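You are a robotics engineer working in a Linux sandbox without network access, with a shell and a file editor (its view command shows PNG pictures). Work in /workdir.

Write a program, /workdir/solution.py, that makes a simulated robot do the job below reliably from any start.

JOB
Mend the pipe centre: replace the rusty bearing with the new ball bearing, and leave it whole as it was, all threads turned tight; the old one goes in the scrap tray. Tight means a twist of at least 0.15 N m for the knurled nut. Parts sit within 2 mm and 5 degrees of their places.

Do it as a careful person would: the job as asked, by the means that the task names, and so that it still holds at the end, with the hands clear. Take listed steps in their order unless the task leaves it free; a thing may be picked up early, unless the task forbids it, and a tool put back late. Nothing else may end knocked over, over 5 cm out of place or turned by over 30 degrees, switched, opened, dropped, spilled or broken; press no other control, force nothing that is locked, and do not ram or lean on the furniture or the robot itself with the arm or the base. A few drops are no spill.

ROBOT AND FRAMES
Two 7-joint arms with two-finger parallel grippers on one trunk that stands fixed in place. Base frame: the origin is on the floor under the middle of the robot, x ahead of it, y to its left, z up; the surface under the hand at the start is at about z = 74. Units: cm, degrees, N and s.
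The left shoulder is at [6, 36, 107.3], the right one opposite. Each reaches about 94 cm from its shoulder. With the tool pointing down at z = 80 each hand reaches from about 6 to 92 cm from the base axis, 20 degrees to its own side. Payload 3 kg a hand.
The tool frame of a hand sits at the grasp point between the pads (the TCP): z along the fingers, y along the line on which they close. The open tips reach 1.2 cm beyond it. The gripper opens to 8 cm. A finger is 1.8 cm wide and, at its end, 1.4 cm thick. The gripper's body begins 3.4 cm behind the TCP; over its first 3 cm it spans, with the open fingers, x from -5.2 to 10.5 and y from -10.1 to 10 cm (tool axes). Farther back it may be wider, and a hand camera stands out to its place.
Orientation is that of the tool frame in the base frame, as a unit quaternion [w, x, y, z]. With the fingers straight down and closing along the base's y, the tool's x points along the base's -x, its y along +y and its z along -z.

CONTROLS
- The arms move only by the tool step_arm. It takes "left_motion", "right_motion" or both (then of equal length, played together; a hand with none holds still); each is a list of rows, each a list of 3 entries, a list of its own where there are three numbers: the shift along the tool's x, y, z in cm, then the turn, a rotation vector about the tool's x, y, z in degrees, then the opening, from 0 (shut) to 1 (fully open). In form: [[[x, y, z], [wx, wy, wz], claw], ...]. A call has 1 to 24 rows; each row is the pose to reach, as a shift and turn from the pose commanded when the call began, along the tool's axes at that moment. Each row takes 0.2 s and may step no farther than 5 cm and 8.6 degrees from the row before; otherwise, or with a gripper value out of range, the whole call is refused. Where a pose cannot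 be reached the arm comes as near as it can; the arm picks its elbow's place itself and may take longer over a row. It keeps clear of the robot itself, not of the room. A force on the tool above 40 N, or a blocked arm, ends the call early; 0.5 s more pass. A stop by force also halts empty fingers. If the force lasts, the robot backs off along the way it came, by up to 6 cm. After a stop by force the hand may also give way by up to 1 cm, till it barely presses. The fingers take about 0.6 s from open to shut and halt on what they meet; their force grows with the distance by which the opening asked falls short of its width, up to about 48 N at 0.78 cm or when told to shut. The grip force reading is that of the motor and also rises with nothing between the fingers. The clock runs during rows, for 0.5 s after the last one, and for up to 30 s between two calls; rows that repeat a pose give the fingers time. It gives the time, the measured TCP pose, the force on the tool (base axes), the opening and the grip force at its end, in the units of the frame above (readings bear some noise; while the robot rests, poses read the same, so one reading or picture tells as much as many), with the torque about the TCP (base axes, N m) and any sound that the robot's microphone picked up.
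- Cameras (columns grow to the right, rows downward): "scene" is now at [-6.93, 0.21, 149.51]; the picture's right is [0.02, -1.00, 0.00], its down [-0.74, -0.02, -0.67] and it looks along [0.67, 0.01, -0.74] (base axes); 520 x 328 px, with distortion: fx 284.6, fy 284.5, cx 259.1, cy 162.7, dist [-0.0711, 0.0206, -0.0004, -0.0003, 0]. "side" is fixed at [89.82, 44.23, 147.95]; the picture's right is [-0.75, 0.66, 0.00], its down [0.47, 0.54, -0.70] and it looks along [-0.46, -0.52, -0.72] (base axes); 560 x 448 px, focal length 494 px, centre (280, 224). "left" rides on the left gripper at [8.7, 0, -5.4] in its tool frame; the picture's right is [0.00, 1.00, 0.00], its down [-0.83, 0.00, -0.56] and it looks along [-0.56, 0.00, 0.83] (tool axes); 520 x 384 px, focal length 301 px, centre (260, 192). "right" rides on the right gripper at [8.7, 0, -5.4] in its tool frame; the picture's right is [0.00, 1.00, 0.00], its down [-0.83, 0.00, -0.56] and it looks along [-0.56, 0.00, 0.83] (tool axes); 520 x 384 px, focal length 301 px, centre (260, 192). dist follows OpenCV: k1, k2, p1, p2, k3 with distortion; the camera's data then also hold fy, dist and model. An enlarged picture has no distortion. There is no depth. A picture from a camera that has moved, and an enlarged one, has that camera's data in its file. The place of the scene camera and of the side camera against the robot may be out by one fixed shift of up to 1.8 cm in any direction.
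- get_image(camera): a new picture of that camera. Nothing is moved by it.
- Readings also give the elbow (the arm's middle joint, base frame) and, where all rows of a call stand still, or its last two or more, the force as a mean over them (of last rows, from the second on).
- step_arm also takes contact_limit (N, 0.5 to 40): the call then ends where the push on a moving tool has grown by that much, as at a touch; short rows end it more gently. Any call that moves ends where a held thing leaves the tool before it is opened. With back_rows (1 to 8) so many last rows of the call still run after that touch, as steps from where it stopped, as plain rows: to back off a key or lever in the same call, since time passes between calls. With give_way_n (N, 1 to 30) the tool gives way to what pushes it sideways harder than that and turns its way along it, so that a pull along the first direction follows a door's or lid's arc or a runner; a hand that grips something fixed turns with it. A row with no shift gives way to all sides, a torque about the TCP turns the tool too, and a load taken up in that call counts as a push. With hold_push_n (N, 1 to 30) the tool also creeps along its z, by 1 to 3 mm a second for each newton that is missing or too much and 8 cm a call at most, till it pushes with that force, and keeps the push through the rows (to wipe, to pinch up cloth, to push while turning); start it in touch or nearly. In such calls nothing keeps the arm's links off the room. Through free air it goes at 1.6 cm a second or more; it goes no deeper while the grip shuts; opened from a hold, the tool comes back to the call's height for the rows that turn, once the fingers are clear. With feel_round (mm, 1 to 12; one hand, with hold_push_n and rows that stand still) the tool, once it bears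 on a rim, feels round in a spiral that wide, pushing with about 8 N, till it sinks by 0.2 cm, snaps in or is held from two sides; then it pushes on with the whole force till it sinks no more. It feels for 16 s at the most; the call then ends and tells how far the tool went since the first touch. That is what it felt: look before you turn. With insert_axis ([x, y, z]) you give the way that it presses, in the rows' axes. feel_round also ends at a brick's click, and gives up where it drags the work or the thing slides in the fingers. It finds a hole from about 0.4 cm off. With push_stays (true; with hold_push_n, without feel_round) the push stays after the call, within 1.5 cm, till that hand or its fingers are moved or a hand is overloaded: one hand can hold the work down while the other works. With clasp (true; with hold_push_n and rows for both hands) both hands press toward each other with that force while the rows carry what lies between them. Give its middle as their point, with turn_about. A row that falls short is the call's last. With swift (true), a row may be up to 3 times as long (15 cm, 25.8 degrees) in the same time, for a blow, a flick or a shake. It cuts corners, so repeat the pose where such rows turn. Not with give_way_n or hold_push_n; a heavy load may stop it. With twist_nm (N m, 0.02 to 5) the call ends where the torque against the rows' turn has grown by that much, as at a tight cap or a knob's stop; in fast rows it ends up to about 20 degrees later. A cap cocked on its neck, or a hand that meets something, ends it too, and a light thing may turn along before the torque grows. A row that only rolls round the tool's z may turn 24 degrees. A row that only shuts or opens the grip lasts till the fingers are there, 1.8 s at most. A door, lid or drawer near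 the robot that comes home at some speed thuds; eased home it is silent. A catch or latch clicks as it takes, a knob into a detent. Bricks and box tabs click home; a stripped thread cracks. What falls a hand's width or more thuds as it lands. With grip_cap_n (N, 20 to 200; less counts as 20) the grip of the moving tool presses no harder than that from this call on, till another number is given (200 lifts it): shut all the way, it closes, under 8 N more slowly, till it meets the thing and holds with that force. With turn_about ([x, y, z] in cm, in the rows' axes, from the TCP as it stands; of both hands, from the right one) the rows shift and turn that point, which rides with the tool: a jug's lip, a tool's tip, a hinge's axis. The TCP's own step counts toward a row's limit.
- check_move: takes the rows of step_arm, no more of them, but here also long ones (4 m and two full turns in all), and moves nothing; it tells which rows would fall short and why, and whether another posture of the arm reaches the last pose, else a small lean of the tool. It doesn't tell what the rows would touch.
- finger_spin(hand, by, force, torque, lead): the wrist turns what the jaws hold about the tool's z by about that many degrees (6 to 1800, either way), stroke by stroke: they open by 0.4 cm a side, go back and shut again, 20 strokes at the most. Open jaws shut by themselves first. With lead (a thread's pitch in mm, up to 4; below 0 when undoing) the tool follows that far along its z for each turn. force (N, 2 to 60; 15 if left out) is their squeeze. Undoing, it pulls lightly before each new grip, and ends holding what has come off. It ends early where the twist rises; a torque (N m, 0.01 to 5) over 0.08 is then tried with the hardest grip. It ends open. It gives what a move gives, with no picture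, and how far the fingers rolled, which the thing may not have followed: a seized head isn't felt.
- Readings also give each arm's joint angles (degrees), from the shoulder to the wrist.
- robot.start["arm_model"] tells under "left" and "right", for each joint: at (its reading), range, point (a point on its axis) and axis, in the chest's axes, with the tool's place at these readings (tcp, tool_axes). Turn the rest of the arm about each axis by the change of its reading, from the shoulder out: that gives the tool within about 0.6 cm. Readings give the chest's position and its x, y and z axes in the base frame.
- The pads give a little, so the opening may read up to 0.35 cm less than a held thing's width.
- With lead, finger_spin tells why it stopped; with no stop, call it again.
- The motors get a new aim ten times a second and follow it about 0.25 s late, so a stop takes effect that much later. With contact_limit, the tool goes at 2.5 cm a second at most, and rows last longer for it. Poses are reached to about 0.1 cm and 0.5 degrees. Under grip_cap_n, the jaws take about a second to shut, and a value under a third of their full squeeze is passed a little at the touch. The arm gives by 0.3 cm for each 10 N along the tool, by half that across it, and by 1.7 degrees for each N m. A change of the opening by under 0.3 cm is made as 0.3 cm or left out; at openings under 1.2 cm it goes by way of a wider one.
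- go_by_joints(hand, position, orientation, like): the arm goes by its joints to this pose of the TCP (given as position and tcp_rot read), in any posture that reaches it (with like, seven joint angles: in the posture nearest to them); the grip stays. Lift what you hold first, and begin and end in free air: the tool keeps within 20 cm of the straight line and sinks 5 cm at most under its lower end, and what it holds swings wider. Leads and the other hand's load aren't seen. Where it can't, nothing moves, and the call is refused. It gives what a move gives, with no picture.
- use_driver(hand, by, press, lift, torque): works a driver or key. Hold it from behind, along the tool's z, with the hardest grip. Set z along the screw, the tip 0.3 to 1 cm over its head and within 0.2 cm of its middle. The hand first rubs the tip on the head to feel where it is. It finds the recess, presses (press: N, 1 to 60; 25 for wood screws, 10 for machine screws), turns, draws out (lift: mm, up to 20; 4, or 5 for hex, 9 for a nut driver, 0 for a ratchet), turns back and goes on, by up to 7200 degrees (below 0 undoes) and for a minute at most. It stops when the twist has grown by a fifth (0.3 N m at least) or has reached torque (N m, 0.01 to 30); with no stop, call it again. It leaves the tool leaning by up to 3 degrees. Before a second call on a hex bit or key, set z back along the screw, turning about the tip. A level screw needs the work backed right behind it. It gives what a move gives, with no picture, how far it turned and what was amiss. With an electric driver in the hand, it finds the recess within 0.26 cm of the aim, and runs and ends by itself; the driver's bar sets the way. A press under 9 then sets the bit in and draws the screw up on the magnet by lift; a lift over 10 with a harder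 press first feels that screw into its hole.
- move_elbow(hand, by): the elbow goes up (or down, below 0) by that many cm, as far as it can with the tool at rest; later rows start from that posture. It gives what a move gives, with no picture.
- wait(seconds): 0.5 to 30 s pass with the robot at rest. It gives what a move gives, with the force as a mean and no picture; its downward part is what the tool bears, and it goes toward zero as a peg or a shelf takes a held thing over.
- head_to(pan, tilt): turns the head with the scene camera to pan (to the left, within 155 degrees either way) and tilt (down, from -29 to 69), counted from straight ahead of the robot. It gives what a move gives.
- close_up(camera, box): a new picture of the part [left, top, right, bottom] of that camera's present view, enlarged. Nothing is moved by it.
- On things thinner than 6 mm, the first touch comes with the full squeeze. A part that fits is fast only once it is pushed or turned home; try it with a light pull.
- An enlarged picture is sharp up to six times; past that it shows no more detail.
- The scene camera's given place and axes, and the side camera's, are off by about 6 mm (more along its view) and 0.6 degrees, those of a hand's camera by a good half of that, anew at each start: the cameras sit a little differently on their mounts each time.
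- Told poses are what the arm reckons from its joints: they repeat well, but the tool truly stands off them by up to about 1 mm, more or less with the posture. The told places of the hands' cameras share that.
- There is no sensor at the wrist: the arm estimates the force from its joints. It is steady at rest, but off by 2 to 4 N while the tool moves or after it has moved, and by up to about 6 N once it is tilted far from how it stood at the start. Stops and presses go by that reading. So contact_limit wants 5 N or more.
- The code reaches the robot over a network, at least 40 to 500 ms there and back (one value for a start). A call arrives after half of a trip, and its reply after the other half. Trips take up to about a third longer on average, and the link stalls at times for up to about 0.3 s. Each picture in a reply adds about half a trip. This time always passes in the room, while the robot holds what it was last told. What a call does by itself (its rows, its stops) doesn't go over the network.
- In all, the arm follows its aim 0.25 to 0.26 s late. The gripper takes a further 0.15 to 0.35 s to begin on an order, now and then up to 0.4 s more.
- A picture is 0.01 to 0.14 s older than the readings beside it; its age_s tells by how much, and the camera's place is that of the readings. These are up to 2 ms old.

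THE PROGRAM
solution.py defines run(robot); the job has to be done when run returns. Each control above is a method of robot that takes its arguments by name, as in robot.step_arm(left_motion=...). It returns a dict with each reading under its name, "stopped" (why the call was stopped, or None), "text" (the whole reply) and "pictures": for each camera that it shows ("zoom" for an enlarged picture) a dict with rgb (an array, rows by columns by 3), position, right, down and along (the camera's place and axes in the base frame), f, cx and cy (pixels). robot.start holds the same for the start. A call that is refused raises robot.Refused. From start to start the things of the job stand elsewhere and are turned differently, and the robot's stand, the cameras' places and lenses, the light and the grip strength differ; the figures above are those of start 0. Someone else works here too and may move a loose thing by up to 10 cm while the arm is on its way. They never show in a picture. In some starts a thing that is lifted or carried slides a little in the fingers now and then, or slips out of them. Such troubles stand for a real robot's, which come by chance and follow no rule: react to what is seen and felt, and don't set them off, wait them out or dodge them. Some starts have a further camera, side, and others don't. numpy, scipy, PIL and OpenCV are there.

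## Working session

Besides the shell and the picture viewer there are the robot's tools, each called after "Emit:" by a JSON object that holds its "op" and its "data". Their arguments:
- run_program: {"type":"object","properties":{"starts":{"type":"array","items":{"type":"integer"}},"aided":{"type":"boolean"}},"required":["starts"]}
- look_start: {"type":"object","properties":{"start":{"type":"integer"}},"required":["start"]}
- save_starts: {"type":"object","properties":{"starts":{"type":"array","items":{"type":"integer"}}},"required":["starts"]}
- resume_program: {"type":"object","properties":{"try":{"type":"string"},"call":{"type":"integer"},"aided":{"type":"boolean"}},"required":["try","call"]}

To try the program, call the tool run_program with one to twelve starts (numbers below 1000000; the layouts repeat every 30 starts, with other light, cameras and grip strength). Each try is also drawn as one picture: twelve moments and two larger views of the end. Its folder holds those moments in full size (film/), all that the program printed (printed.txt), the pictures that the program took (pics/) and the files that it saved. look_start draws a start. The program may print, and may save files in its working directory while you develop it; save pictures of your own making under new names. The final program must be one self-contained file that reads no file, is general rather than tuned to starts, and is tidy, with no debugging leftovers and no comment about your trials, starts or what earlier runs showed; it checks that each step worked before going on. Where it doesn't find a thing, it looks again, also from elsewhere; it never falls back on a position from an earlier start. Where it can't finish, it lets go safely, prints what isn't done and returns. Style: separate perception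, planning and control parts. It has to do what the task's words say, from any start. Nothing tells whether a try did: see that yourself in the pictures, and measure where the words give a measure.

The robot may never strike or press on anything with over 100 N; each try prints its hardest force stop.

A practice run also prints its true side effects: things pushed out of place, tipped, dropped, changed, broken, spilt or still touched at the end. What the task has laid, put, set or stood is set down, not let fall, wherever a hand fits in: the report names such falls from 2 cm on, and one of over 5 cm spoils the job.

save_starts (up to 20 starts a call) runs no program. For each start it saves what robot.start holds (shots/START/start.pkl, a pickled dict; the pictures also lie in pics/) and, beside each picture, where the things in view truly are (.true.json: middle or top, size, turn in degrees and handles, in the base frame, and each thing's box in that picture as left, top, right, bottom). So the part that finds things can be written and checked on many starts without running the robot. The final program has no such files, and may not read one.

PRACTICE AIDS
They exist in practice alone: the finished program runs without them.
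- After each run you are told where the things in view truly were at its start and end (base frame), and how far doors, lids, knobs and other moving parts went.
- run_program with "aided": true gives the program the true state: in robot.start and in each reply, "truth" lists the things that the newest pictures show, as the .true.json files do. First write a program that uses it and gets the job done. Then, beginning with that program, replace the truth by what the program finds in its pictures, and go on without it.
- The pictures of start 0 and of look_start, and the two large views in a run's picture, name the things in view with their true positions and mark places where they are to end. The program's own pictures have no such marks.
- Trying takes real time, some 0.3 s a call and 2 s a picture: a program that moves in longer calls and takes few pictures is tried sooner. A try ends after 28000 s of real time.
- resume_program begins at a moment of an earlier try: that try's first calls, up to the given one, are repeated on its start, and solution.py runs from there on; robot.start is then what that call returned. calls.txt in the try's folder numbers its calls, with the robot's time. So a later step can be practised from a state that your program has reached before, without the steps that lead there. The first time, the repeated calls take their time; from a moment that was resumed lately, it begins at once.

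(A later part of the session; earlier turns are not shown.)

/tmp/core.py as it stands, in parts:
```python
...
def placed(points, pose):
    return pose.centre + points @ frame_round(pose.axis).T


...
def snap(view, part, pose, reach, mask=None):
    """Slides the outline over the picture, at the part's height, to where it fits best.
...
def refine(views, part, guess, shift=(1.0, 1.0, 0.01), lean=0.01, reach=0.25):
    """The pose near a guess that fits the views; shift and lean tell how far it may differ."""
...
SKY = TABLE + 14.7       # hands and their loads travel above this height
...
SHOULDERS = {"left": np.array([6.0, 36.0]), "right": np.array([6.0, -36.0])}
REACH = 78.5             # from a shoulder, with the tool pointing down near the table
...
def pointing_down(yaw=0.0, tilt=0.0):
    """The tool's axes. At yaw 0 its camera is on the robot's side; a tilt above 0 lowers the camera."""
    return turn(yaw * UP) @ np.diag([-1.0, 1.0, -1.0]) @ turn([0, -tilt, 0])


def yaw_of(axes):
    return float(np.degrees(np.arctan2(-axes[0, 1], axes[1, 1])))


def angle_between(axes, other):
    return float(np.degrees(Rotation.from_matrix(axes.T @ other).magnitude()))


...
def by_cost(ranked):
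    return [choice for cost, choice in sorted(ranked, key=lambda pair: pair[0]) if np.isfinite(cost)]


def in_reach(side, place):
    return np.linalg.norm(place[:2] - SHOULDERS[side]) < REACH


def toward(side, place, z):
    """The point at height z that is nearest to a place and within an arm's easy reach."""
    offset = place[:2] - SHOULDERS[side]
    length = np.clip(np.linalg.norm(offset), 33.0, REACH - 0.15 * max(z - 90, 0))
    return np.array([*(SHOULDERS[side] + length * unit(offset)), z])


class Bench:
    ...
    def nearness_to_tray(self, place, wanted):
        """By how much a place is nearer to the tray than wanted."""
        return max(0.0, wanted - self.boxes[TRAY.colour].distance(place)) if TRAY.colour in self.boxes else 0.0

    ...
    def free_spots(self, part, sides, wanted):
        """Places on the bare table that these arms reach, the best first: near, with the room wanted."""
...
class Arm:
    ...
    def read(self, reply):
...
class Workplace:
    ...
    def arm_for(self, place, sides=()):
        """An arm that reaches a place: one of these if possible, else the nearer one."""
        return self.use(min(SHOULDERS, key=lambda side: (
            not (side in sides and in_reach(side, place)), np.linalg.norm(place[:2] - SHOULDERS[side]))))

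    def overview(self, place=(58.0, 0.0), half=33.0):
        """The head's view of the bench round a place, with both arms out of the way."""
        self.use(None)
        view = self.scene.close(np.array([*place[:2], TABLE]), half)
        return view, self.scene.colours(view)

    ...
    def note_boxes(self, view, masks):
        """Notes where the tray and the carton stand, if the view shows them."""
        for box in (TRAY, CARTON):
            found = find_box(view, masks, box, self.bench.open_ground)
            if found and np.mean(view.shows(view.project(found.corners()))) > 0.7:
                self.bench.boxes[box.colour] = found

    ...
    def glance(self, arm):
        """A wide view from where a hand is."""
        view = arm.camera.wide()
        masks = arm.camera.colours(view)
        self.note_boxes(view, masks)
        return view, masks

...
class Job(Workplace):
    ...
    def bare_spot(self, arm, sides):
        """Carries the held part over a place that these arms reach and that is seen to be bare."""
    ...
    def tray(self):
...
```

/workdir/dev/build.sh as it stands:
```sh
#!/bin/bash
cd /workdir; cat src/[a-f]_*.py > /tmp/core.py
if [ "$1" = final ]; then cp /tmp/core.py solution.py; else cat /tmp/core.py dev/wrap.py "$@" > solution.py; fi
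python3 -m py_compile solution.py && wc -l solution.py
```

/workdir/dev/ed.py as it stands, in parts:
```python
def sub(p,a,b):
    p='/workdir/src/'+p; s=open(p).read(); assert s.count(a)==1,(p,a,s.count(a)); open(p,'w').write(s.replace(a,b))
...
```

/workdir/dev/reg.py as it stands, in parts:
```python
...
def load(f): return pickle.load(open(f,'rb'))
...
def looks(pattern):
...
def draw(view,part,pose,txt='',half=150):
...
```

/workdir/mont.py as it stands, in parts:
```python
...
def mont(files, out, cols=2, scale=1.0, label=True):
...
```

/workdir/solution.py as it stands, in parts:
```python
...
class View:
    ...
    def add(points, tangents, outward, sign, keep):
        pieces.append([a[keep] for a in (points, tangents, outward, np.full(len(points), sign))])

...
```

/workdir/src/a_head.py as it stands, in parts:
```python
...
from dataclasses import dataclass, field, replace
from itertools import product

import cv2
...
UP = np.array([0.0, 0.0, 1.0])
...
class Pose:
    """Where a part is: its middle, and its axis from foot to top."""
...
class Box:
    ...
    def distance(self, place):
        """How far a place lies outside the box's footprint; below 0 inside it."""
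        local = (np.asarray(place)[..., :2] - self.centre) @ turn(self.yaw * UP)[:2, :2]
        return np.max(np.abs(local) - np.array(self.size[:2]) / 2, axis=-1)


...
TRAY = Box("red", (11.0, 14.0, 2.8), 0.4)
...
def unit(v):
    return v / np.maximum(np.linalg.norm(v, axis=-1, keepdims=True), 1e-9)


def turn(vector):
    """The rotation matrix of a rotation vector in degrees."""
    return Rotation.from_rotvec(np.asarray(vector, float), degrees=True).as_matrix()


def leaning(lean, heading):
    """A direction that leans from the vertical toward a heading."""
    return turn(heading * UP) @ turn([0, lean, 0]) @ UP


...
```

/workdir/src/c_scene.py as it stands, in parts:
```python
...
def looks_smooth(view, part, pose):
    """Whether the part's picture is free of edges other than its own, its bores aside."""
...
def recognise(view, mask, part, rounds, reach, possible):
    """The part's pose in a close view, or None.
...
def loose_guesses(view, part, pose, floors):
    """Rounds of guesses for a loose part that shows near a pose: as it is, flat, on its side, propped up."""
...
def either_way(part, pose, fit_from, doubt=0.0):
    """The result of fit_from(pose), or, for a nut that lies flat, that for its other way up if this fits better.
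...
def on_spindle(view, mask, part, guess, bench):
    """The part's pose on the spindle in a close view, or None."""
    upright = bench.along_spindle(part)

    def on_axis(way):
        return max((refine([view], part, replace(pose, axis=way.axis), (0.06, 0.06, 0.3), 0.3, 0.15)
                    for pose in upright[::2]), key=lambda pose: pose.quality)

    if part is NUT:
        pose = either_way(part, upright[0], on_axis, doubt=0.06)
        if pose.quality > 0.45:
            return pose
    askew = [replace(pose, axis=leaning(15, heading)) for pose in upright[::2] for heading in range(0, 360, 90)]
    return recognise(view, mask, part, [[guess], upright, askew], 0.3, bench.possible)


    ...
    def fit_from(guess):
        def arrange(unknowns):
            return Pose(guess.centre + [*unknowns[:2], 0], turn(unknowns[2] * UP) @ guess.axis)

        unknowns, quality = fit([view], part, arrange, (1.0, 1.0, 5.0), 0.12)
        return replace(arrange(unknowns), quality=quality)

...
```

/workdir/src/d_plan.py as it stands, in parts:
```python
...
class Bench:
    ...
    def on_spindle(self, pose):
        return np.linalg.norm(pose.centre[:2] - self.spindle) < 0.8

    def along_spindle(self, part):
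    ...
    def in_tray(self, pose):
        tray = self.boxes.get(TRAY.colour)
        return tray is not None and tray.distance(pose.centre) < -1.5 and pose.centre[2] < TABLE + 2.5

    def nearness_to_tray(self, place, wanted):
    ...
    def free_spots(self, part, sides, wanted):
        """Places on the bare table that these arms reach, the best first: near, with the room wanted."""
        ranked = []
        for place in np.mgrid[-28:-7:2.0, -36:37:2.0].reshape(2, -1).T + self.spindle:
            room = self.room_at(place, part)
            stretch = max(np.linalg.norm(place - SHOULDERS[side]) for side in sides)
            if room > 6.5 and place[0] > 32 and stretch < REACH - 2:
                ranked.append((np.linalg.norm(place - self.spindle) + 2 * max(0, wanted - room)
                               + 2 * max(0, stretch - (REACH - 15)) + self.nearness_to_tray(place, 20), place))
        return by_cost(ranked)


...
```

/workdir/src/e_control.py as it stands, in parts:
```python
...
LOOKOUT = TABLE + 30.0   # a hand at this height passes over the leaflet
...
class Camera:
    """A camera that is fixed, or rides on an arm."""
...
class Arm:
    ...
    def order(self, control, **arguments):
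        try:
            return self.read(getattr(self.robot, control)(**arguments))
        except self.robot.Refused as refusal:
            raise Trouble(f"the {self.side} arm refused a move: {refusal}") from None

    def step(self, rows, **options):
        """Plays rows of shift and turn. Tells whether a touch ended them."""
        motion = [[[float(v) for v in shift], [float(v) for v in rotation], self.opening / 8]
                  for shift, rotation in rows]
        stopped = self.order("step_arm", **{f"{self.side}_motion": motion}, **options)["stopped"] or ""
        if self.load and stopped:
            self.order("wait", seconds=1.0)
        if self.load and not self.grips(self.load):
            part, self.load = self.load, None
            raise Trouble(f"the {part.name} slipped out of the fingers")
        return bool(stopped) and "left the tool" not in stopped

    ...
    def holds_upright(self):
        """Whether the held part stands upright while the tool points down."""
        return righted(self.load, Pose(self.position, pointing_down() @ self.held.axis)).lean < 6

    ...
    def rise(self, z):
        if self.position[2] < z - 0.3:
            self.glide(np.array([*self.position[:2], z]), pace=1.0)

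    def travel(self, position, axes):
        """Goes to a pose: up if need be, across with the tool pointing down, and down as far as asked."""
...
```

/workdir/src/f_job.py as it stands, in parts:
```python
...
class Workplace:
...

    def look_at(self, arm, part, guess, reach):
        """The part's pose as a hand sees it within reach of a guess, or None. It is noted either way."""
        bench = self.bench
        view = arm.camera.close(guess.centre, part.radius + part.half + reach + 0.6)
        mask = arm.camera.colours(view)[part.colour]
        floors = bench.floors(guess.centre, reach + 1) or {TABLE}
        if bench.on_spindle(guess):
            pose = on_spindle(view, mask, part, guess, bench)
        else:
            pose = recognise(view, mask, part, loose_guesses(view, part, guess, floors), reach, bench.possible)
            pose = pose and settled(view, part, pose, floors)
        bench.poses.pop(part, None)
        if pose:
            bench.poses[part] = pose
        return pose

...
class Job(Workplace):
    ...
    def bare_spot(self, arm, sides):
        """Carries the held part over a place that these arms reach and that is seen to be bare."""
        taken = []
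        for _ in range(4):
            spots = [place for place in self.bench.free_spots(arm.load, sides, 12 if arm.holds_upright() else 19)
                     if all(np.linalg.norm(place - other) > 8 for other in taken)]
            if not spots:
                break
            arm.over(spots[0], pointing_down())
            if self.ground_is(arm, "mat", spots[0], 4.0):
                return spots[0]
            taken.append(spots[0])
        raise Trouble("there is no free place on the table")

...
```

```bash
cd /workdir; ls runs | tail -12; cat dev/wrap.py dev/lg.sh dev/ed.py; ls runs/*023*
```

```text
021_start7
021_start8
022_start12
022_start13
022_start2
022_start9
023_start30
023_start32
023_start37
023_start40
023_start42
023_start44


# ===== practice wrapper =====
import time as _time, pickle as _pickle, traceback as _tb
np.set_printoptions(precision=2, suppress=True, linewidth=200)
_J={}; _LOG=[]; _T0=_time.time(); _N=[0]; _TRUTH={}; _CLK=[0]; _PIC=[0]
def _log(*a):
    _LOG.append(f"{_CLK[0]:6.1f} #{_N[0]:3d} p{_PIC[0]:02d} "+' '.join(str(x) for x in a))
class _Robot:
    def __init__(s,r): s._r=r; s.start=r.start; s.Refused=r.Refused
    def __getattr__(s,n):
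        def f(**kw):
            _N[0]+=1
            if _N[0]>1500 or _time.time()-_T0>1800: raise RuntimeError('practice budget')
            r=getattr(s._r,n)(**kw); _CLK[0]=r.get('clock',_CLK[0])
            for sd in ('left','right'):
                if sd+'_joint angles' in r: _J[sd]=[round(v) for v in r[sd+'_joint angles']]
            for t in r.get('truth',[]):
                if 'centre' in t and not(t['name']=='ball bearing' and abs(t['centre'][2]-80.9)<0.15): _TRUTH[t['name']]=t
            if n=='close_up':
                _PIC[0]+=1; _pickle.dump(dict(full=r['pictures']['zoom'],truth=r.get('truth',[]),side=kw['camera']),open(f'p{_PIC[0]:03d}.pkl','wb'))
            if r.get('stopped') or n=='finger_spin':
                sd='left' if 'left_motion' in kw or kw.get('hand')=='left' else 'right'
                _log('  stop',n,(r['stopped'] or '')[:60],r.get(sd+'_position'),r.get(sd+'_wrist_force'),r.get(sd+'_gripper_width'),r.get('fingers rolled',''))
            if n=='check_move' and 'fall short' in r['text']: _log('  short',r['text'][:110])
            return r
        return f
def _true(part):
    t=_TRUTH.get('ball bearing' if part is NEW else part.name)
    return '' if t is None else f"true {t['centre']} {t['tilt']}"
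def _fmt(p): return 'None' if p is None else f"{p.centre} lean {p.lean:.1f} q {p.quality:.2f}"
def _hook(cls,name,after):
    old=getattr(cls,name)
    def new(s,*a,**k):
        try: r=old(s,*a,**k)
        except (Trouble,Failure) as e: _log(name,'!!',e); raise
        after(s,r,*a); return r
    setattr(cls,name,new)
_hook(Workplace,'look_at',lambda s,r,arm,part,g,reach:_log('look',arm.side[0],part.name,_fmt(r),_true(part),'' if r else f'guess {g.centre}'))
_hook(Workplace,'look_at_load',lambda s,r,arm:_log('load',arm.load.name,arm.held.centre,_fmt(arm.load_pose()),_true(arm.load)))
_hook(Workplace,'calibrate',lambda s,r,arm:_log('cal',arm.side,arm.camera.mount,s.bench.spindle))
_hook(Workplace,'survey',lambda s,r:_log('survey',{k:(b.centre,round(b.yaw)) for k,b in s.bench.boxes.items()},'leaflet',round(-depth_in(s.bench.leaflet,s.bench.spindle),1)))
_hook(Workplace,'search',lambda s,r,part,pl:_log('search done',part.name))
_hook(Arm,'twist',lambda s,r:_log('twist',round(r,2)))
_hook(Arm,'first_reachable',lambda s,r,t:(r.yaw or r.tilt) and _log('  target',r.position,round(r.yaw),r.tilt,r.opening))
_hook(Arm,'feel_round',lambda s,r:_log('feel',s.position))
_hook(Job,'take',lambda s,r,arm,part:_log('took',part.name,arm.width,_J.get(arm.side)))
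_hook(Job,'lower',lambda s,r,arm,*a:None)
_run=run
def run(robot):
    try: _run(_Robot(robot))
    finally:
        open('log.txt','w').write('\n'.join(_LOG)+'\n'); print('calls',_N[0],'pics',_PIC[0],'real',round(_time.time()-_T0),[l[17:] for l in _LOG if 'twist' in l])
_hook(Job,'ground_is',lambda s,r,arm,c,pl,h:r or _log('ground not',c,pl))
#!/bin/bash
# usage: lg.sh rundir [from_s] [to_s]
awk -v a=${2:-0} -v b=${3:-99999} '$1>=a && $1<=b' /workdir/runs/$1/log.txt | sed -e 's/stop step_arm stopped in row/stop row/; s/: the force on the tool chan[ged ]*/ F /; s/ q 0.00//; s/stop finger_spin/spin/; s/it has come off its thread and is still held/OFF/; s/it turns too hard, or the strokes slip, at about/HARD/; s/  */ /g; s/knurled //; s/ head//; s/ bearing//' | cut -c1-${W:-150}
def sub(p,a,b):
    p='/workdir/src/'+p; s=open(p).read(); assert s.count(a)==1,(p,a,s.count(a)); open(p,'w').write(s.replace(a,b))
def between(p,a,b,new):
    p='/workdir/src/'+p; s=open(p).read(); i=s.index(a); j=s.index(b,i) if b else len(s); open(p,'w').write(s[:i]+new+s[j:])
A,B,C,D,E,F='a_head.py','b_fit.py','c_scene.py','d_plan.py','e_control.py','f_job.py'
runs/023_start30:
calls.txt
film
film.png
log.txt
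p001.pkl
p002.pkl
p003.pkl
p004.pkl
p005.pkl
p006.pkl
p007.pkl
p008.pkl
p009.pkl
p010.pkl
p011.pkl
p012.pkl
p013.pkl
p014.pkl
p015.pkl
p016.pkl
p017.pkl
p018.pkl
p019.pkl
p020.pkl
p021.pkl
p022.pkl
p023.pkl
p024.pkl
p025.pkl
p026.pkl
p027.pkl
p028.pkl
p029.pkl
p030.pkl
p031.pkl
p032.pkl
p033.pkl
p034.pkl
p035.pkl
p036.pkl
p037.pkl
p038.pkl
p039.pkl
p040.pkl
p041.pkl
p042.pkl
p043.pkl
p044.pkl
p045.pkl
p046.pkl
p047.pkl
p048.pkl
p049.pkl
p050.pkl
p051.pkl
p052.pkl
p053.pkl
p054.pkl
p055.pkl
p056.pkl
p057.pkl
p058.pkl
p059.pkl
pics
printed.txt
solution.py

runs/023_start32:
calls.txt
film
film.png
log.txt
p001.pkl
p002.pkl
p003.pkl
p004.pkl
p005.pkl
p006.pkl
p007.pkl
p008.pkl
p009.pkl
p010.pkl
p011.pkl
p012.pkl
p013.pkl
p014.pkl
p015.pkl
p016.pkl
p017.pkl
p018.pkl
p019.pkl
p020.pkl
p021.pkl
p022.pkl
p023.pkl
p024.pkl
p025.pkl
p026.pkl
p027.pkl
p028.pkl
p029.pkl
p030.pkl
p031.pkl
p032.pkl
p033.pkl
p034.pkl
pics
printed.txt
solution.py

runs/023_start37:
calls.txt
film
film.png
log.txt
p001.pkl
p002.pkl
p003.pkl
p004.pkl
p005.pkl
p006.pkl
p007.pkl
p008.pkl
p009.pkl
p010.pkl
p011.pkl
p012.pkl
p013.pkl
p014.pkl
p015.pkl
p016.pkl
p017.pkl
p018.pkl
p019.pkl
p020.pkl
p021.pkl
p022.pkl
p023.pkl
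p024.pkl
p025.pkl
p026.pkl
p027.pkl
p028.pkl
p029.pkl
p030.pkl
p031.pkl
p032.pkl
p033.pkl
p034.pkl
p035.pkl
p036.pkl
p037.pkl
p038.pkl
p039.pkl
p040.pkl
p041.pkl
p042.pkl
p043.pkl
p044.pkl
p045.pkl
p046.pkl
p047.pkl
p048.pkl
p049.pkl
p050.pkl
p051.pkl
p052.pkl
p053.pkl
p054.pkl
p055.pkl
p056.pkl
p057.pkl
p058.pkl
p059.pkl
p060.pkl
p061.pkl
p062.pkl
p063.pkl
p064.pkl
p065.pkl
p066.pkl
p067.pkl
p068.pkl
p069.pkl
p070.pkl
p071.pkl
p072.pkl
p073.pkl
p074.pkl
p075.pkl
p076.pkl
p077.pkl
p078.pkl
p079.pkl
p080.pkl
pics
printed.txt
solution.py

runs/023_start40:
calls.txt
film
film.png
log.txt
p001.pkl
p002.pkl
p003.pkl
p004.pkl
p005.pkl
p006.pkl
p007.pkl
p008.pkl
p009.pkl
p010.pkl
p011.pkl
p012.pkl
p013.pkl
p014.pkl
p015.pkl
p016.pkl
p017.pkl
p018.pkl
p019.pkl
p020.pkl
p021.pkl
p022.pkl
p023.pkl
p024.pkl
p025.pkl
p026.pkl
p027.pkl
p028.pkl
p029.pkl
p030.pkl
p031.pkl
p032.pkl
p033.pkl
p034.pkl
p035.pkl
p036.pkl
p037.pkl
p038.pkl
p039.pkl
p040.pkl
p041.pkl
p042.pkl
p043.pkl
p044.pkl
p045.pkl
p046.pkl
p047.pkl
p048.pkl
p049.pkl
p050.pkl
p051.pkl
p052.pkl
p053.pkl
p054.pkl
p055.pkl
p056.pkl
p057.pkl
p058.pkl
p059.pkl
p060.pkl
p061.pkl
p062.pkl
p063.pkl
p064.pkl
p065.pkl
p066.pkl
p067.pkl
p068.pkl
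p069.pkl
pics
printed.txt
solution.py

runs/023_start42:
calls.txt
film
film.png
log.txt
p001.pkl
p002.pkl
p003.pkl
p004.pkl
p005.pkl
p006.pkl
p007.pkl
p008.pkl
p009.pkl
p010.pkl
p011.pkl
p012.pkl
p013.pkl
p014.pkl
p015.pkl
p016.pkl
p017.pkl
p018.pkl
p019.pkl
p020.pkl
p021.pkl
p022.pkl
p023.pkl
p024.pkl
p025.pkl
p026.pkl
p027.pkl
p028.pkl
p029.pkl
p030.pkl
p031.pkl
p032.pkl
p033.pkl
p034.pkl
p035.pkl
p036.pkl
p037.pkl
p038.pkl
p039.pkl
pics
printed.txt
solution.py

runs/023_start44:
calls.txt
film
film.png
log.txt
p001.pkl
p002.pkl
p003.pkl
p004.pkl
p005.pkl
p006.pkl
p007.pkl
p008.pkl
p009.pkl
p010.pkl
p011.pkl
p012.pkl
p013.pkl
p014.pkl
p015.pkl
p016.pkl
p017.pkl
p018.pkl
p019.pkl
p020.pkl
p021.pkl
p022.pkl
p023.pkl
p024.pkl
p025.pkl
p026.pkl
p027.pkl
p028.pkl
p029.pkl
p030.pkl
p031.pkl
p032.pkl
p033.pkl
p034.pkl
p035.pkl
p036.pkl
p037.pkl
p038.pkl
p039.pkl
p040.pkl
p041.pkl
p042.pkl
p043.pkl
p044.pkl
p045.pkl
p046.pkl
p047.pkl
p048.pkl
p049.pkl
p050.pkl
p051.pkl
p052.pkl
p053.pkl
p054.pkl
p055.pkl
p056.pkl
p057.pkl
p058.pkl
p059.pkl
p060.pkl
p061.pkl
p062.pkl
p063.pkl
p064.pkl
p065.pkl
p066.pkl
p067.pkl
p068.pkl
pics
printed.txt
solution.py
```

```bash
cd /workdir; cat dev/reg.py dev/probe.py dev/ov.py
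```

```text
"""regression of look_at on logged pictures: reg.py PATTERN NAME [tilted]"""
import sys,re,glob,os,pickle,time,types
import numpy as np
np.set_printoptions(precision=2,suppress=True,linewidth=170)
exec(''.join(open(f).read() for f in sorted(glob.glob('/workdir/src/[a-f]_*.py'))))
PARTS={p.name:p for p in (NUT,CONE,NEW,OLD)}
def load(f): return pickle.load(open(f,'rb'))
def truth(r,part):
    name='ball bearing' if part is NEW else part.name
    c=[t for t in r['truth'] if t['name']==name and 'centre' in t and (part is not NEW or abs(t['centre'][2]-80.9)>0.15)]
    return c[0] if c else None
def looks(pattern):
    for d in sorted(glob.glob('/workdir/runs/'+pattern)):
        if not os.path.exists(d+'/log.txt'): continue
        mounts={};mats={};bench=None
        for l in open(d+'/log.txt'):
            m=re.search(r'p(\d+) cal (\w+) \[([^\]]*)\]',l)
            if m:
                mounts[m[2]]=np.array(m[3].split(),float)
                for n in range(2,int(m[1])):
                    r=load(f'{d}/p{n:03d}.pkl')
                    if r['side']==m[2]: mats[m[2]]=mat_tone(View({**r['full'],'rgb':r['full']['rgb'][:272]})); break
            if ' survey {' in l:
                bx=eval(l[l.index('{'):l.index('}')+1],{'array':np.array})
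                big=np.array([[0,-80],[120,-80],[120,80],[0,80]],np.float32)
                bench=Bench(big,big+np.float32([200,0]),None)
                bench.boxes={b.colour:replace(b,centre=bx[b.colour][0],yaw=bx[b.colour][1]) for b in (HOLDER,TRAY,CARTON) if b.colour in bx}
            m=re.search(r'p(\d+) look \w (\w+ \w+) (None|\[[^\]]*\])',l)
            if m and bench and len(mats)==2:
                r=load(f'{d}/p{int(m[1]):03d}.pkl'); g=re.search(r'guess \[([^\]]*)\]',l)
                guess=np.array((g[1] if g else m[3][1:-1]).split(),float)
                yield d[14:]+':'+m[1],PARTS[m[2]],View(r['full'],mounts[r['side']]),mats[r['side']],bench,guess,truth(r,PARTS[m[2]])
def look(part,view,mat,bench,guess,reach=3.0):
    w=Workplace.__new__(Workplace); w.bench=bench
    cam=types.SimpleNamespace(close=lambda *a:view,colours=lambda v:colour_masks(v,mat))
    return w.look_at(types.SimpleNamespace(camera=cam),part,guess,reach)
if __name__=='__main__':
    rng=np.random.default_rng(1); n=bad=0; qs=[]
    for tag,part,view,mat,bench,guess,t in looks(sys.argv[1]):
        if sys.argv[2] not in part.name: continue
        if len(sys.argv)>3 and not (t and t['tilt']>5): continue
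        if t and np.linalg.norm(guess[:2]-t['centre'][:2])>4: t=None
        on=np.linalg.norm(guess[:2]-bench.spindle)<0.8
        g=bench.seat(part) if on else resting(part,guess+[*rng.normal(0,.5,2),0],bench.floor(guess))
        t0=time.time(); p=look(part,view,mat,bench,g); n+=1
        ok=(p is None) if t is None else p is not None and np.linalg.norm(p.centre-t['centre'])<0.35 and min(abs(p.lean-t['tilt']),abs(180-p.lean-t['tilt']) if part.reversible else 999)<6
        if t is None and part is OLD and p is not None: ok=True
        if p and ok: qs.append(p.quality)
        if not ok or len(sys.argv)>3:
            bad+=not ok; print('ok ' if ok else 'BAD',tag,p and f'{p.centre} {p.lean:.0f} q{p.quality:.2f}',t and (t['centre'],t['tilt']),round(time.time()-t0,1))
    print(n,'looks',bad,'bad; q pct',np.percentile(qs,[0,5,50]))
sys.path.insert(0,'/workdir'); from mont import mont
def draw(view,part,pose,txt='',half=150):
    im=np.clip(view.rgb[...,::-1]**0.8*3.3,0,255).astype(np.uint8).copy()
    if pose:
        p,n,e,c=match(view,part,pose,2.0); px=view.project(placed(p,pose))
        for a,b,k,nn in zip(px,e,c,n):
            cv2.circle(im,(int(a[0]*16),int(a[1]*16)),16,(0,255,0) if k and abs((a-b)@nn)<1.3 else (0,0,255),-1,cv2.LINE_AA,4)
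    h,w=im.shape[:2]; im=cv2.resize(im[max(0,h//2-half):h//2+half,max(0,w//2-half):w//2+half],(380,380),interpolation=cv2.INTER_CUBIC)
    cv2.putText(im,txt,(3,16),0,0.55,(0,255,255),1); return im

import fcntl as _f
def _mode():
    with open('/tmp/modes.txt','r+') as f:
        _f.flock(f,_f.LOCK_EX); l=f.read().split('\n'); f.seek(0); f.truncate(); f.write('\n'.join(l[1:])); print('MODE',l[0]); return l[0].split()
def _run(robot,_r=_run):
    """provokes drops: 'nut:2:dx,dy,dz,tilt' lets go of the nut after its 2nd pick, at this offset from the spindle's foot"""
    plan={}
    for w in _mode():
        n,k,v=w.split(':'); plan[n,int(k)]=[float(x) for x in v.split(',')]
    count={}; old=Job.take
    def take(s,arm,part):
        old(s,arm,part)
        n={NUT:'nut',CONE:'cone',NEW:'new',OLD:'old'}[part]; count[n]=count.get(n,0)+1
        if (n,count[n]) in plan:
            dx,dy,dz,tilt=plan[n,count[n]]
            arm.travel(np.array([*(s.bench.spindle+[dx,dy]),TABLE+dz]),pointing_down(0,tilt))
            arm.set_opening(8.0); robot.wait(seconds=1.5); _log('PROVOKED',n)
            raise Trouble(f'(provoked) the {part.name} fell')
    Job.take=take
    _r(robot)
import sys; A=sys.argv[1:]; __name__='lib'
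exec(open('/workdir/dev/reg.py').read())
ims=[]
for a in A[1:]:
  for tag,part,view,mat,bench,guess,t in looks(a.split(':')[0]):
    if tag==a:
        on=np.linalg.norm(guess[:2]-bench.spindle)<0.8
        p=look(part,view,mat,bench,bench.seat(part) if on else resting(part,guess,bench.floor(guess)))
        print(tag,p,t and (t['centre'],t['tilt'])); ims.append(draw(view,part,p,tag,int(A[0])))
mont(ims,'/tmp/m.png',4,1)
```

```bash
cd /workdir; dev/lg.sh 023_start37 | grep -n -i -E "PROV|cone" | head -30; python3 - <<'E'
import pickle,glob
for n in range(28,36):
    r=pickle.load(open(f'/workdir/runs/023_start37/p{n:03d}.pkl','rb'))
    print(n,r['side'],[t for t in r['truth'] if 'cone' in t['name']][:1])
E
grep survey runs/023_start37/log.txt
```

```text
9: 270.2 # 55 p16 PROVOKED nut
27: 423.6 #140 p30 look r cone [62.04 -0.03 82.87] lean 0.6 q 0.83 true [62.0, 0.0, 82.8] 0 
28: 437.3 #148 p30 took cone 4.98 [25, 30, 8, 99, -6, 51, 36]
29: 439.7 #151 p32 load cone [ 0.01 -0.04 0.69] [52.1 -2.02 91.27] lean 0.8 true [52.0, -2.0, 91.3] 0
30: 452.2 #158 p33 load cone [ 0.03 -0.05 0.65] [51.97 -1.93 76.7 ] lean 1.0 true [51.9, -1.9, 76.7] 0
31: 456.1 #161 p34 look r cone [51.93 -1.92 76.65] lean 0.0 q 0.82 true [51.9, -1.9, 76.7] 0 
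34: 488.5 #180 p35 PROVOKED old
52: 638.5 #265 p53 look r cone [51.95 -1.94 76.65] lean 0.0 q 0.80 true [51.9, -1.9, 76.7] 0 
53: 646.0 #270 p54 look r cone [51.97 -1.94 76.65] lean 0.0 q 0.78 true [51.9, -1.9, 76.7] 0 
54: 655.3 #275 p54 took cone 4.98 [33, 32, 3, 121, -3, 27, 38]
55: 664.5 #279 p54 PROVOKED cone
56: 674.4 #284 p55 look r cone None true [62.0, 1.0, 85.5] 26 guess [62.06 -0.02 82.87]
57: 681.8 #290 p57 look r cone None true [62.0, 1.0, 85.5] 26 guess [69.01 2. 76.65]
59: 707.8 #293 p58 look r cone None true [62.0, 1.0, 85.5] 26 guess [64.75 0.21 80.95]
60: 739.3 #299 p60 look r cone None true [62.0, 1.0, 85.5] 26 guess [71.76 1.67 76.65]
61: 752.5 #302 p61 look r cone None true [62.0, 1.0, 85.5] 26 guess [66.45 2.31 80.95]
70: 788.8 #315 p63 look r cone None true [62.0, 1.0, 85.5] 26 guess [72. 2. 76.65]
71: 802.3 #318 p64 look r cone None true [62.0, 1.0, 85.5] 26 guess [66.98 2.02 80.95]
81: 837.3 #332 p66 look r cone None true [62.0, 1.0, 85.5] 26 guess [63.73 3.2 76.65]
83: 872.1 #337 p67 look r cone None true [62.0, 1.0, 85.5] 26 guess [60.49 -4.89 76.65]
84: 901.5 #343 p69 look r cone None true [62.0, 1.0, 85.5] 26 guess [64.66 -3.06 80.95]
85: 921.7 #346 p70 look r cone None true [62.0, 1.0, 85.5] 26 guess [68.96 -7.77 76.65]
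87: 955.5 #353 p72 look r cone None true [62.0, 1.0, 85.5] 26 guess [66.19 11.74 76.65]
88: 969.5 #356 p73 look r cone None true [62.0, 1.0, 85.5] 26 guess [64.49 5.75 80.95]
98:1006.0 #370 p75 look r cone None true [62.0, 1.0, 85.5] 26 guess [69.01 2. 76.65]
108:1042.9 #382 p76 look r cone None true [62.0, 1.0, 85.5] 26 guess [66.19 11.74 76.65]
109:1058.7 #385 p77 look r cone None true [62.0, 1.0, 85.5] 26 guess [63.73 3.2 76.65]
111:1093.9 #390 p78 look r cone None true [62.0, 1.0, 85.5] 26 guess [60.49 -4.89 76.65]
112:1119.3 #393 p79 look r cone None true [62.0, 1.0, 85.5] 26 guess [64.49 5.75 80.95]
113:1142.9 #396 p80 look r cone None true [62.0, 1.0, 85.5] 26 guess [62.06 -0.02 82.87]
28 right [{'name': 'cone head', 'centre': [62.0, 0.0, 82.8], 'size': [5.0, 5.0, 5.3], 'yaw': -90.0, 'tilt': 0, 'foot_top_z': [80.2, 85.5]}]
29 right [{'name': 'cone head', 'centre': [62.0, 0.0, 82.8], 'size': [5.0, 5.0, 5.3], 'yaw': -90.0, 'tilt': 0, 'foot_top_z': [80.2, 85.5]}]
30 right [{'name': 'cone head', 'centre': [62.0, 0.0, 82.8], 'size': [5.0, 5.0, 5.3], 'yaw': -90.0, 'tilt': 0, 'foot_top_z': [80.2, 85.5]}]
31 right [{'name': 'cone head', 'centre': [52.0, -2.0, 91.3], 'size': [5.0, 5.0, 5.3], 'yaw': -90.0, 'tilt': 0, 'foot_top_z': [88.6, 93.9]}]
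32 right [{'name': 'cone head', 'centre': [52.0, -2.0, 91.3], 'size': [5.0, 5.0, 5.3], 'yaw': -90.0, 'tilt': 0, 'foot_top_z': [88.6, 93.9]}]
33 right [{'name': 'cone head', 'centre': [51.9, -1.9, 76.7], 'size': [5.0, 5.0, 5.3], 'yaw': -90.0, 'tilt': 0, 'foot_top_z': [74.0, 79.3]}]
34 right [{'name': 'cone head', 'centre': [51.9, -1.9, 76.7], 'size': [5.0, 5.0, 5.3], 'yaw': -90.0, 'tilt': 0, 'foot_top_z': [74.0, 79.3]}]
35 left [{'name': 'cone head', 'centre': [51.9, -1.9, 76.7], 'size': [5.0, 5.0, 5.3], 'yaw': -90.0, 'tilt': 0, 'foot_top_z': [74.0, 79.3]}]
  59.8 # 35 p15 survey {'navy': (array([62.06, -0.02]), 0), 'red': (array([60.37, 25.15]), 3), 'azure': (array([ 60.37, -21.11]), -18)} leaflet 19.8
```

```bash
cd /workdir; cat > /tmp/t.py <<'E'
import sys; __name__='lib'
exec(open('/workdir/dev/reg.py').read())
ims=[]
for tag,part,view,mat,bench,guess,t in looks('023_start37'):
    if tag.endswith(':55') or tag.endswith(':80'):
        print(t)
        res=[]
        for h in range(0,360,30):
            g=snap(view,part,Pose(np.array(t['centre'],float),leaning(26,h)),0.5)
            p=refine([view],part,g,(0.5,0.5,0.3),8.0,0.3); res.append(p)
        p=max(res,key=lambda p:p.quality); print(p,p.lean,p.heading,looks_smooth(view,part,p))
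        ims.append(draw(view,part,p,tag,190))
mont(ims,'/tmp/m.png',2,1)
E
rm -f /tmp/m.png; python3 /tmp/t.py
```

```text
{'name': 'cone head', 'centre': [62.0, 1.0, 85.5], 'size': [5.0, 5.0, 5.3], 'yaw': -92.0, 'tilt': 26, 'foot_top_z': [82.0, 89.0]}
Pose(centre=array([62.09,  1.  , 85.52]), axis=array([0.  , 0.43, 0.9 ]), quality=0.9350180505415162) 25.267611747274724 89.60779993285091 True
{'name': 'cone head', 'centre': [62.0, 1.0, 85.5], 'size': [5.0, 5.0, 5.3], 'yaw': -92.0, 'tilt': 26, 'foot_top_z': [82.0, 89.0]}
Pose(centre=array([62.07,  1.03, 85.5 ]), axis=array([0.  , 0.43, 0.9 ]), quality=0.9350180505415162) 25.234716778393917 89.63426418284593 True
```

View /tmp/m.png

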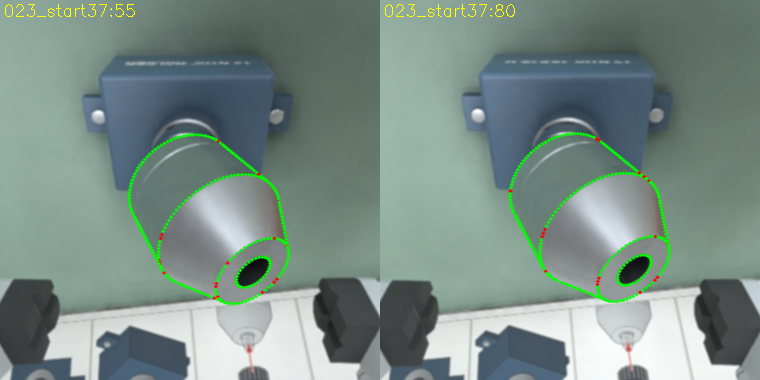

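```bash
cd /workdir; python3 - <<'E'
exec(open('dev/ed.py').read())
sub(C,'''    askew = [replace(pose, axis=leaning(15, heading)) for pose in upright[::2] for heading in range(0, 360, 90)]
    return recognise(view, mask, part, [[guess], upright, askew], 0.3, bench.possible)''',
'''    axes = [leaning(lean, heading) for lean in (12, 25) for heading in range(0, 360, 45)]
    askew = [Pose(pose.centre + part.half * (axis - UP), axis) for pose in upright[::3] for axis in axes]
    return recognise(view, mask, part, [[guess], upright, askew], 0.4, bench.possible)''')
sub(D,"self.spindle) < 0.8\n","self.spindle) < 1.4\n")
E
sed -i 's/bench.spindle)<0.8/bench.spindle)<1.4/' dev/reg.py dev/ov.py
time python3 dev/reg.py '02[0-3]*' cone 2>&1 | tail -40
```

```text
Still running in the background as job /tmp/bash_jobs.1000/18b22da74ca9 (pid 5548).
```

```bash
cat /tmp/bash_jobs.1000/18b22da74ca9/stdout /tmp/bash_jobs.1000/18b22da74ca9/stderr; nproc
```

```text
BAD 023_start37:58 None ([62.0, 1.0, 85.5], 26) 24.4
BAD 023_start37:66 None ([62.0, 1.0, 85.5], 26) 24.7
BAD 023_start37:77 None ([62.0, 1.0, 85.5], 26) 27.5
162 looks 3 bad; q pct [0.49 0.61 0.77]

real	12m13.222s
user	11m57.090s
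sys	1m3.680s
2
```

```bash
cd /workdir; dev/build.sh final; awk 'length>110 {print FILENAME":"FNR": "length": "$0}' src/*.py; python3 -m pyflakes solution.py 2>&1 | head; python3 - <<'E'
import ast,re,collections
s=open('/workdir/solution.py').read(); t=ast.parse(s)
names=set()
for n in ast.walk(t):
    if isinstance(n,(ast.FunctionDef,ast.ClassDef)): names.add(n.name)
    if isinstance(n,ast.Name) and isinstance(n.ctx,ast.Store): names.add(n.id)
    if isinstance(n,ast.Attribute) and isinstance(n.ctx,ast.Store): names.add(n.attr)
    if isinstance(n,ast.arg): names.add(n.arg)
    if isinstance(n,ast.alias): names.add(n.asname or n.name)
print([n for n in names if len(re.findall(r'\b'+n+r'\b',s))<2])
E
```

```text
1625 solution.py
src/b_fit.py:101: 113:     return placed(np.array([[(r - shrink) * np.cos(a), (r - shrink) * np.sin(a), z - np.clip(z, -shrink, shrink)]
src/b_fit.py:202: 112:     guesses = [replace(guess, centre=guess.centre + step * view.axes[:, 2]) for step in np.arange(-1.8, 2, 0.6)]
src/c_scene.py:152: 113:     """The result of fit_from(pose), or, for a nut that lies flat, that for its other way up if this fits better.
src/d_plan.py:110: 111:         return max(0.0, wanted - self.boxes[TRAY.colour].distance(place)) if TRAY.colour in self.boxes else 0.0
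src/d_plan.py:195: 111:                                + 2 * max(0, stretch - (REACH - 15)) + self.nearness_to_tray(place, 20), place))
src/d_plan.py:302: 116:     for station in by_cost([(np.linalg.norm(station - start[:2]) + 3 * bench.nearness_to_tray(station, 14), station)
src/e_control.py:139: 112:         """Goes down to a pose and so far beyond it, the last stretch slowly. Tells whether a touch ended it."""
src/e_control.py:150: 116:         poses = [(self.position + share * (above - self.position), pointing_down(yaw_of(self.axes) + share * swing))
src/e_control.py:156: 111:             motion.append([((position - self.position) @ self.axes).tolist(), last.tolist(), self.opening / 8])
src/e_control.py:215: 116:         awkward = abs(self.elbow[1] - SHOULDERS[self.side][1]) > 10 or angle_between(self.axes, pointing_down()) > 5
src/f_job.py:53: 111:             self.scene = Camera(self.robot, "scene", self.robot.get_image(camera="scene")["pictures"]["scene"])
src/f_job.py:114: 111:             pose = recognise(view, mask, part, loose_guesses(view, part, guess, floors), reach, bench.possible)
src/f_job.py:135: 112:             fits = [either_way(part, guess, lambda way: refine([view], part, way, (0.15, 0.15, 0.3), lean, 0.2))
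src/f_job.py:147: 114:         for camera, station, half in (("hand", place[:2] - (8, 0), 0), ("head", place, 17), ("head", spindle, 36),
src/f_job.py:289: 113:             spots = [place for place in self.bench.free_spots(arm.load, sides, 12 if arm.holds_upright() else 19)
src/f_job.py:375: 115:         """Frees a hand after trouble. What it still holds is lowered till it touches, on a free spot if it can."""
src/f_job.py:449: 114:                 ("put the rusty bearing in the scrap tray", lambda: self.bring(OLD, self.tray_sides, self.scrap)),
python3.13: No module named pyflakes
[]
```

```bash
cd /workdir; python3 - <<'E'
exec(open('dev/ed.py').read())
sub(B,'''    return placed(np.array([[(r - shrink) * np.cos(a), (r - shrink) * np.sin(a), z - np.clip(z, -shrink, shrink)]
                            for r, z in part.profile for a in angles]), pose)''',
'''    corners = [(r - shrink, z - np.clip(z, -shrink, shrink)) for r, z in part.profile]
    return placed(np.array([[r * np.cos(a), r * np.sin(a), z] for r, z in corners for a in angles]), pose)''')
sub(B,'''    guesses = [replace(guess, centre=guess.centre + step * view.axes[:, 2]) for step in np.arange(-1.8, 2, 0.6)]
''','''    along = view.axes[:, 2]
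    guesses = [replace(guess, centre=guess.centre + step * along) for step in np.arange(-1.8, 2, 0.6)]
''')
sub(C,'''    """The result of fit_from(pose), or, for a nut that lies flat, that for its other way up if this fits better.
''','''    """The result of fit_from(pose); a nut that lies flat is tried both ways up.
''')
sub(D,'''        return max(0.0, wanted - self.boxes[TRAY.colour].distance(place)) if TRAY.colour in self.boxes else 0.0
''','''        tray = self.boxes.get(TRAY.colour)
        return max(0.0, wanted - tray.distance(place)) if tray else 0.0
''')
sub(D,'''                ranked.append((np.linalg.norm(place - self.spindle) + 2 * max(0, wanted - room)
                               + 2 * max(0, stretch - (REACH - 15)) + self.nearness_to_tray(place, 20), place))
''','''                cost = np.linalg.norm(place - self.spindle) + self.nearness_to_tray(place, 20)
                ranked.append((cost + 2 * max(0, wanted - room) + 2 * max(0, stretch - (REACH - 15)), place))
''')
sub(D,'''    for station in by_cost([(np.linalg.norm(station - start[:2]) + 3 * bench.nearness_to_tray(station, 14), station)
                            for station in stations if in_reach(side, station)]):
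''','''    ranked = [(np.linalg.norm(station - start[:2]) + 3 * bench.nearness_to_tray(station, 14), station)
              for station in stations if in_reach(side, station)]
    for station in by_cost(ranked):
''')
sub(E,'''"""Goes down to a pose and so far beyond it, the last stretch slowly. Tells whether a touch ended it."""''',
'''"""Goes down to a pose and so far beyond it, slowly at last. Tells whether a touch ended it."""''')
sub(E,'''        poses = [(self.position + share * (above - self.position), pointing_down(yaw_of(self.axes) + share * swing))
                 for share in np.linspace(0, 1, 8)] + [(above, target.axes), (target.position, target.axes)]
        motion, last = [], np.zeros(3)
        for position, axes in poses:
            rotation = Rotation.from_matrix(self.axes.T @ axes).as_rotvec(degrees=True)
            last = min(rotation, rotation - 360 * unit(rotation), key=lambda way: np.linalg.norm(way - last))
            motion.append([((position - self.position) @ self.axes).tolist(), last.tolist(), self.opening / 8])
        return "fall short" not in self.robot.check_move(**{f"{self.side}_motion": motion})["text"]
''','''        across = zip(np.linspace(self.position, above, 8),
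                     map(pointing_down, yaw_of(self.axes) + np.linspace(0, swing, 8)))
        rows, last = [], np.zeros(3)
        for position, axes in (*across, (above, target.axes), (target.position, target.axes)):
            rotation = Rotation.from_matrix(self.axes.T @ axes).as_rotvec(degrees=True)
            last = min(rotation, rotation - 360 * unit(rotation), key=lambda way: np.linalg.norm(way - last))
            rows.append(((position - self.position) @ self.axes, last))
        return "fall short" not in self.robot.check_move(**self.motion(rows))["text"]
''')
sub(E,'''    def step(self, rows, **options):
        """Plays rows of shift and turn. Tells whether a touch ended them."""
        motion = [[[float(v) for v in shift], [float(v) for v in rotation], self.opening / 8]
                  for shift, rotation in rows]
        stopped = self.order("step_arm", **{f"{self.side}_motion": motion}, **options)["stopped"] or ""
''','''    def motion(self, rows):
        """Rows of shift and turn as the controls take them."""
        return {f"{self.side}_motion": [[shift.tolist(), rotation.tolist(), self.opening / 8]
                                        for shift, rotation in rows]}

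    def step(self, rows, **options):
        """Plays rows of shift and turn. Tells whether a touch ended them."""
        stopped = self.order("step_arm", **self.motion(rows), **options)["stopped"] or ""
''')
sub(E,'''        awkward = abs(self.elbow[1] - SHOULDERS[self.side][1]) > 10 or angle_between(self.axes, pointing_down()) > 5
        if awkward and not self.load:
''','''        elbow_out = abs(self.elbow[1] - SHOULDERS[self.side][1]) > 10
        if (elbow_out or angle_between(self.axes, pointing_down()) > 5) and not self.load:
''')
sub(F,'''            self.scene = Camera(self.robot, "scene", self.robot.get_image(camera="scene")["pictures"]["scene"])
''','''            picture = self.robot.get_image(camera="scene")["pictures"]["scene"]
            self.scene = Camera(self.robot, "scene", picture)
''')
sub(F,'''            pose = recognise(view, mask, part, loose_guesses(view, part, guess, floors), reach, bench.possible)
''','''            rounds = loose_guesses(view, part, guess, floors)
            pose = recognise(view, mask, part, rounds, reach, bench.possible)
''')
sub(F,'''            fits = [either_way(part, guess, lambda way: refine([view], part, way, (0.15, 0.15, 0.3), lean, 0.2))
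                    for guess in guesses]
            seen = max(fits, key=lambda fitted: fitted.quality)
''','''            fit_from = partial(refine, [view], part, shift=(0.15, 0.15, 0.3), lean=lean, reach=0.2)
            seen = max((either_way(part, guess, fit_from) for guess in guesses), key=lambda p: p.quality)
''')
sub(A,"from itertools import product\n","from functools import partial\nfrom itertools import product\n")
sub(F,'''        for camera, station, half in (("hand", place[:2] - (8, 0), 0), ("head", place, 17), ("head", spindle, 36),
                                      ("hand", spindle + (4, 0), 0), ("hand", spindle + (-2, 18), 0),
                                      ("hand", spindle + (-2, -18), 0), ("hand", spindle + (-26, 0), 0)):
            if camera == "head":
                view, masks = self.overview(station, half)
                self.note_boxes(view, masks)
                yield view, masks
            else:
                arm = self.arm_for(station, [self.fitter])
                arm.rise(SKY + 8)
                arm.travel(toward(arm.side, station, LOOKOUT), pointing_down())
                yield self.glance(arm)
''','''        yield self.glance_from(place[:2] - (8, 0))
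        for middle, half in ((place, 17), (spindle, 36)):
            view, masks = self.overview(middle, half)
            self.note_boxes(view, masks)
            yield view, masks
        for offset in ((4, 0), (-2, 18), (-2, -18), (-26, 0)):
            yield self.glance_from(spindle + offset)
''')
sub(F,'''    def look_at(self, arm, part, guess, reach):
''','''    def glance_from(self, station):
        """A wide view from a hand that is taken high over a place."""
        arm = self.arm_for(station, [self.fitter])
        arm.rise(SKY + 8)
        arm.travel(toward(arm.side, station, LOOKOUT), pointing_down())
        return self.glance(arm)

    def look_at(self, arm, part, guess, reach):
''')
sub(F,'''        taken = []
        for _ in range(4):
            spots = [place for place in self.bench.free_spots(arm.load, sides, 12 if arm.holds_upright() else 19)
''','''        room = 12 if arm.holds_upright() else 19
        taken = []
        for _ in range(4):
            spots = [place for place in self.bench.free_spots(arm.load, sides, room)
''')
sub(F,'''        """Frees a hand after trouble. What it still holds is lowered till it touches, on a free spot if it can."""
        if arm.load:
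            part = arm.load
            try:
                self.bare_spot(arm, [arm.side])
            except Trouble:
                pass
''','''        """Frees a hand. What it still holds is lowered till it touches, on a free spot if there is one."""
        if arm.load:
            part = arm.load
            with suppress(Trouble):
                self.bare_spot(arm, [arm.side])
''')
sub(F,'''("put the rusty bearing in the scrap tray", lambda''','''("scrap the rusty bearing", lambda''')
E
dev/build.sh final; awk 'length>110 {print FILENAME":"FNR": "length": "$0}' src/*.py; grep -n "self.opening" src/e_control.py
```

```text
1634 solution.py
62:        self.opening = min(self.width, 8.0)
86:        return {f"{self.side}_motion": [[shift.tolist(), rotation.tolist(), self.opening / 8]
103:        if opening != self.opening:
104:            self.opening, self.load = opening, None
233:        self.opening = self.width
```

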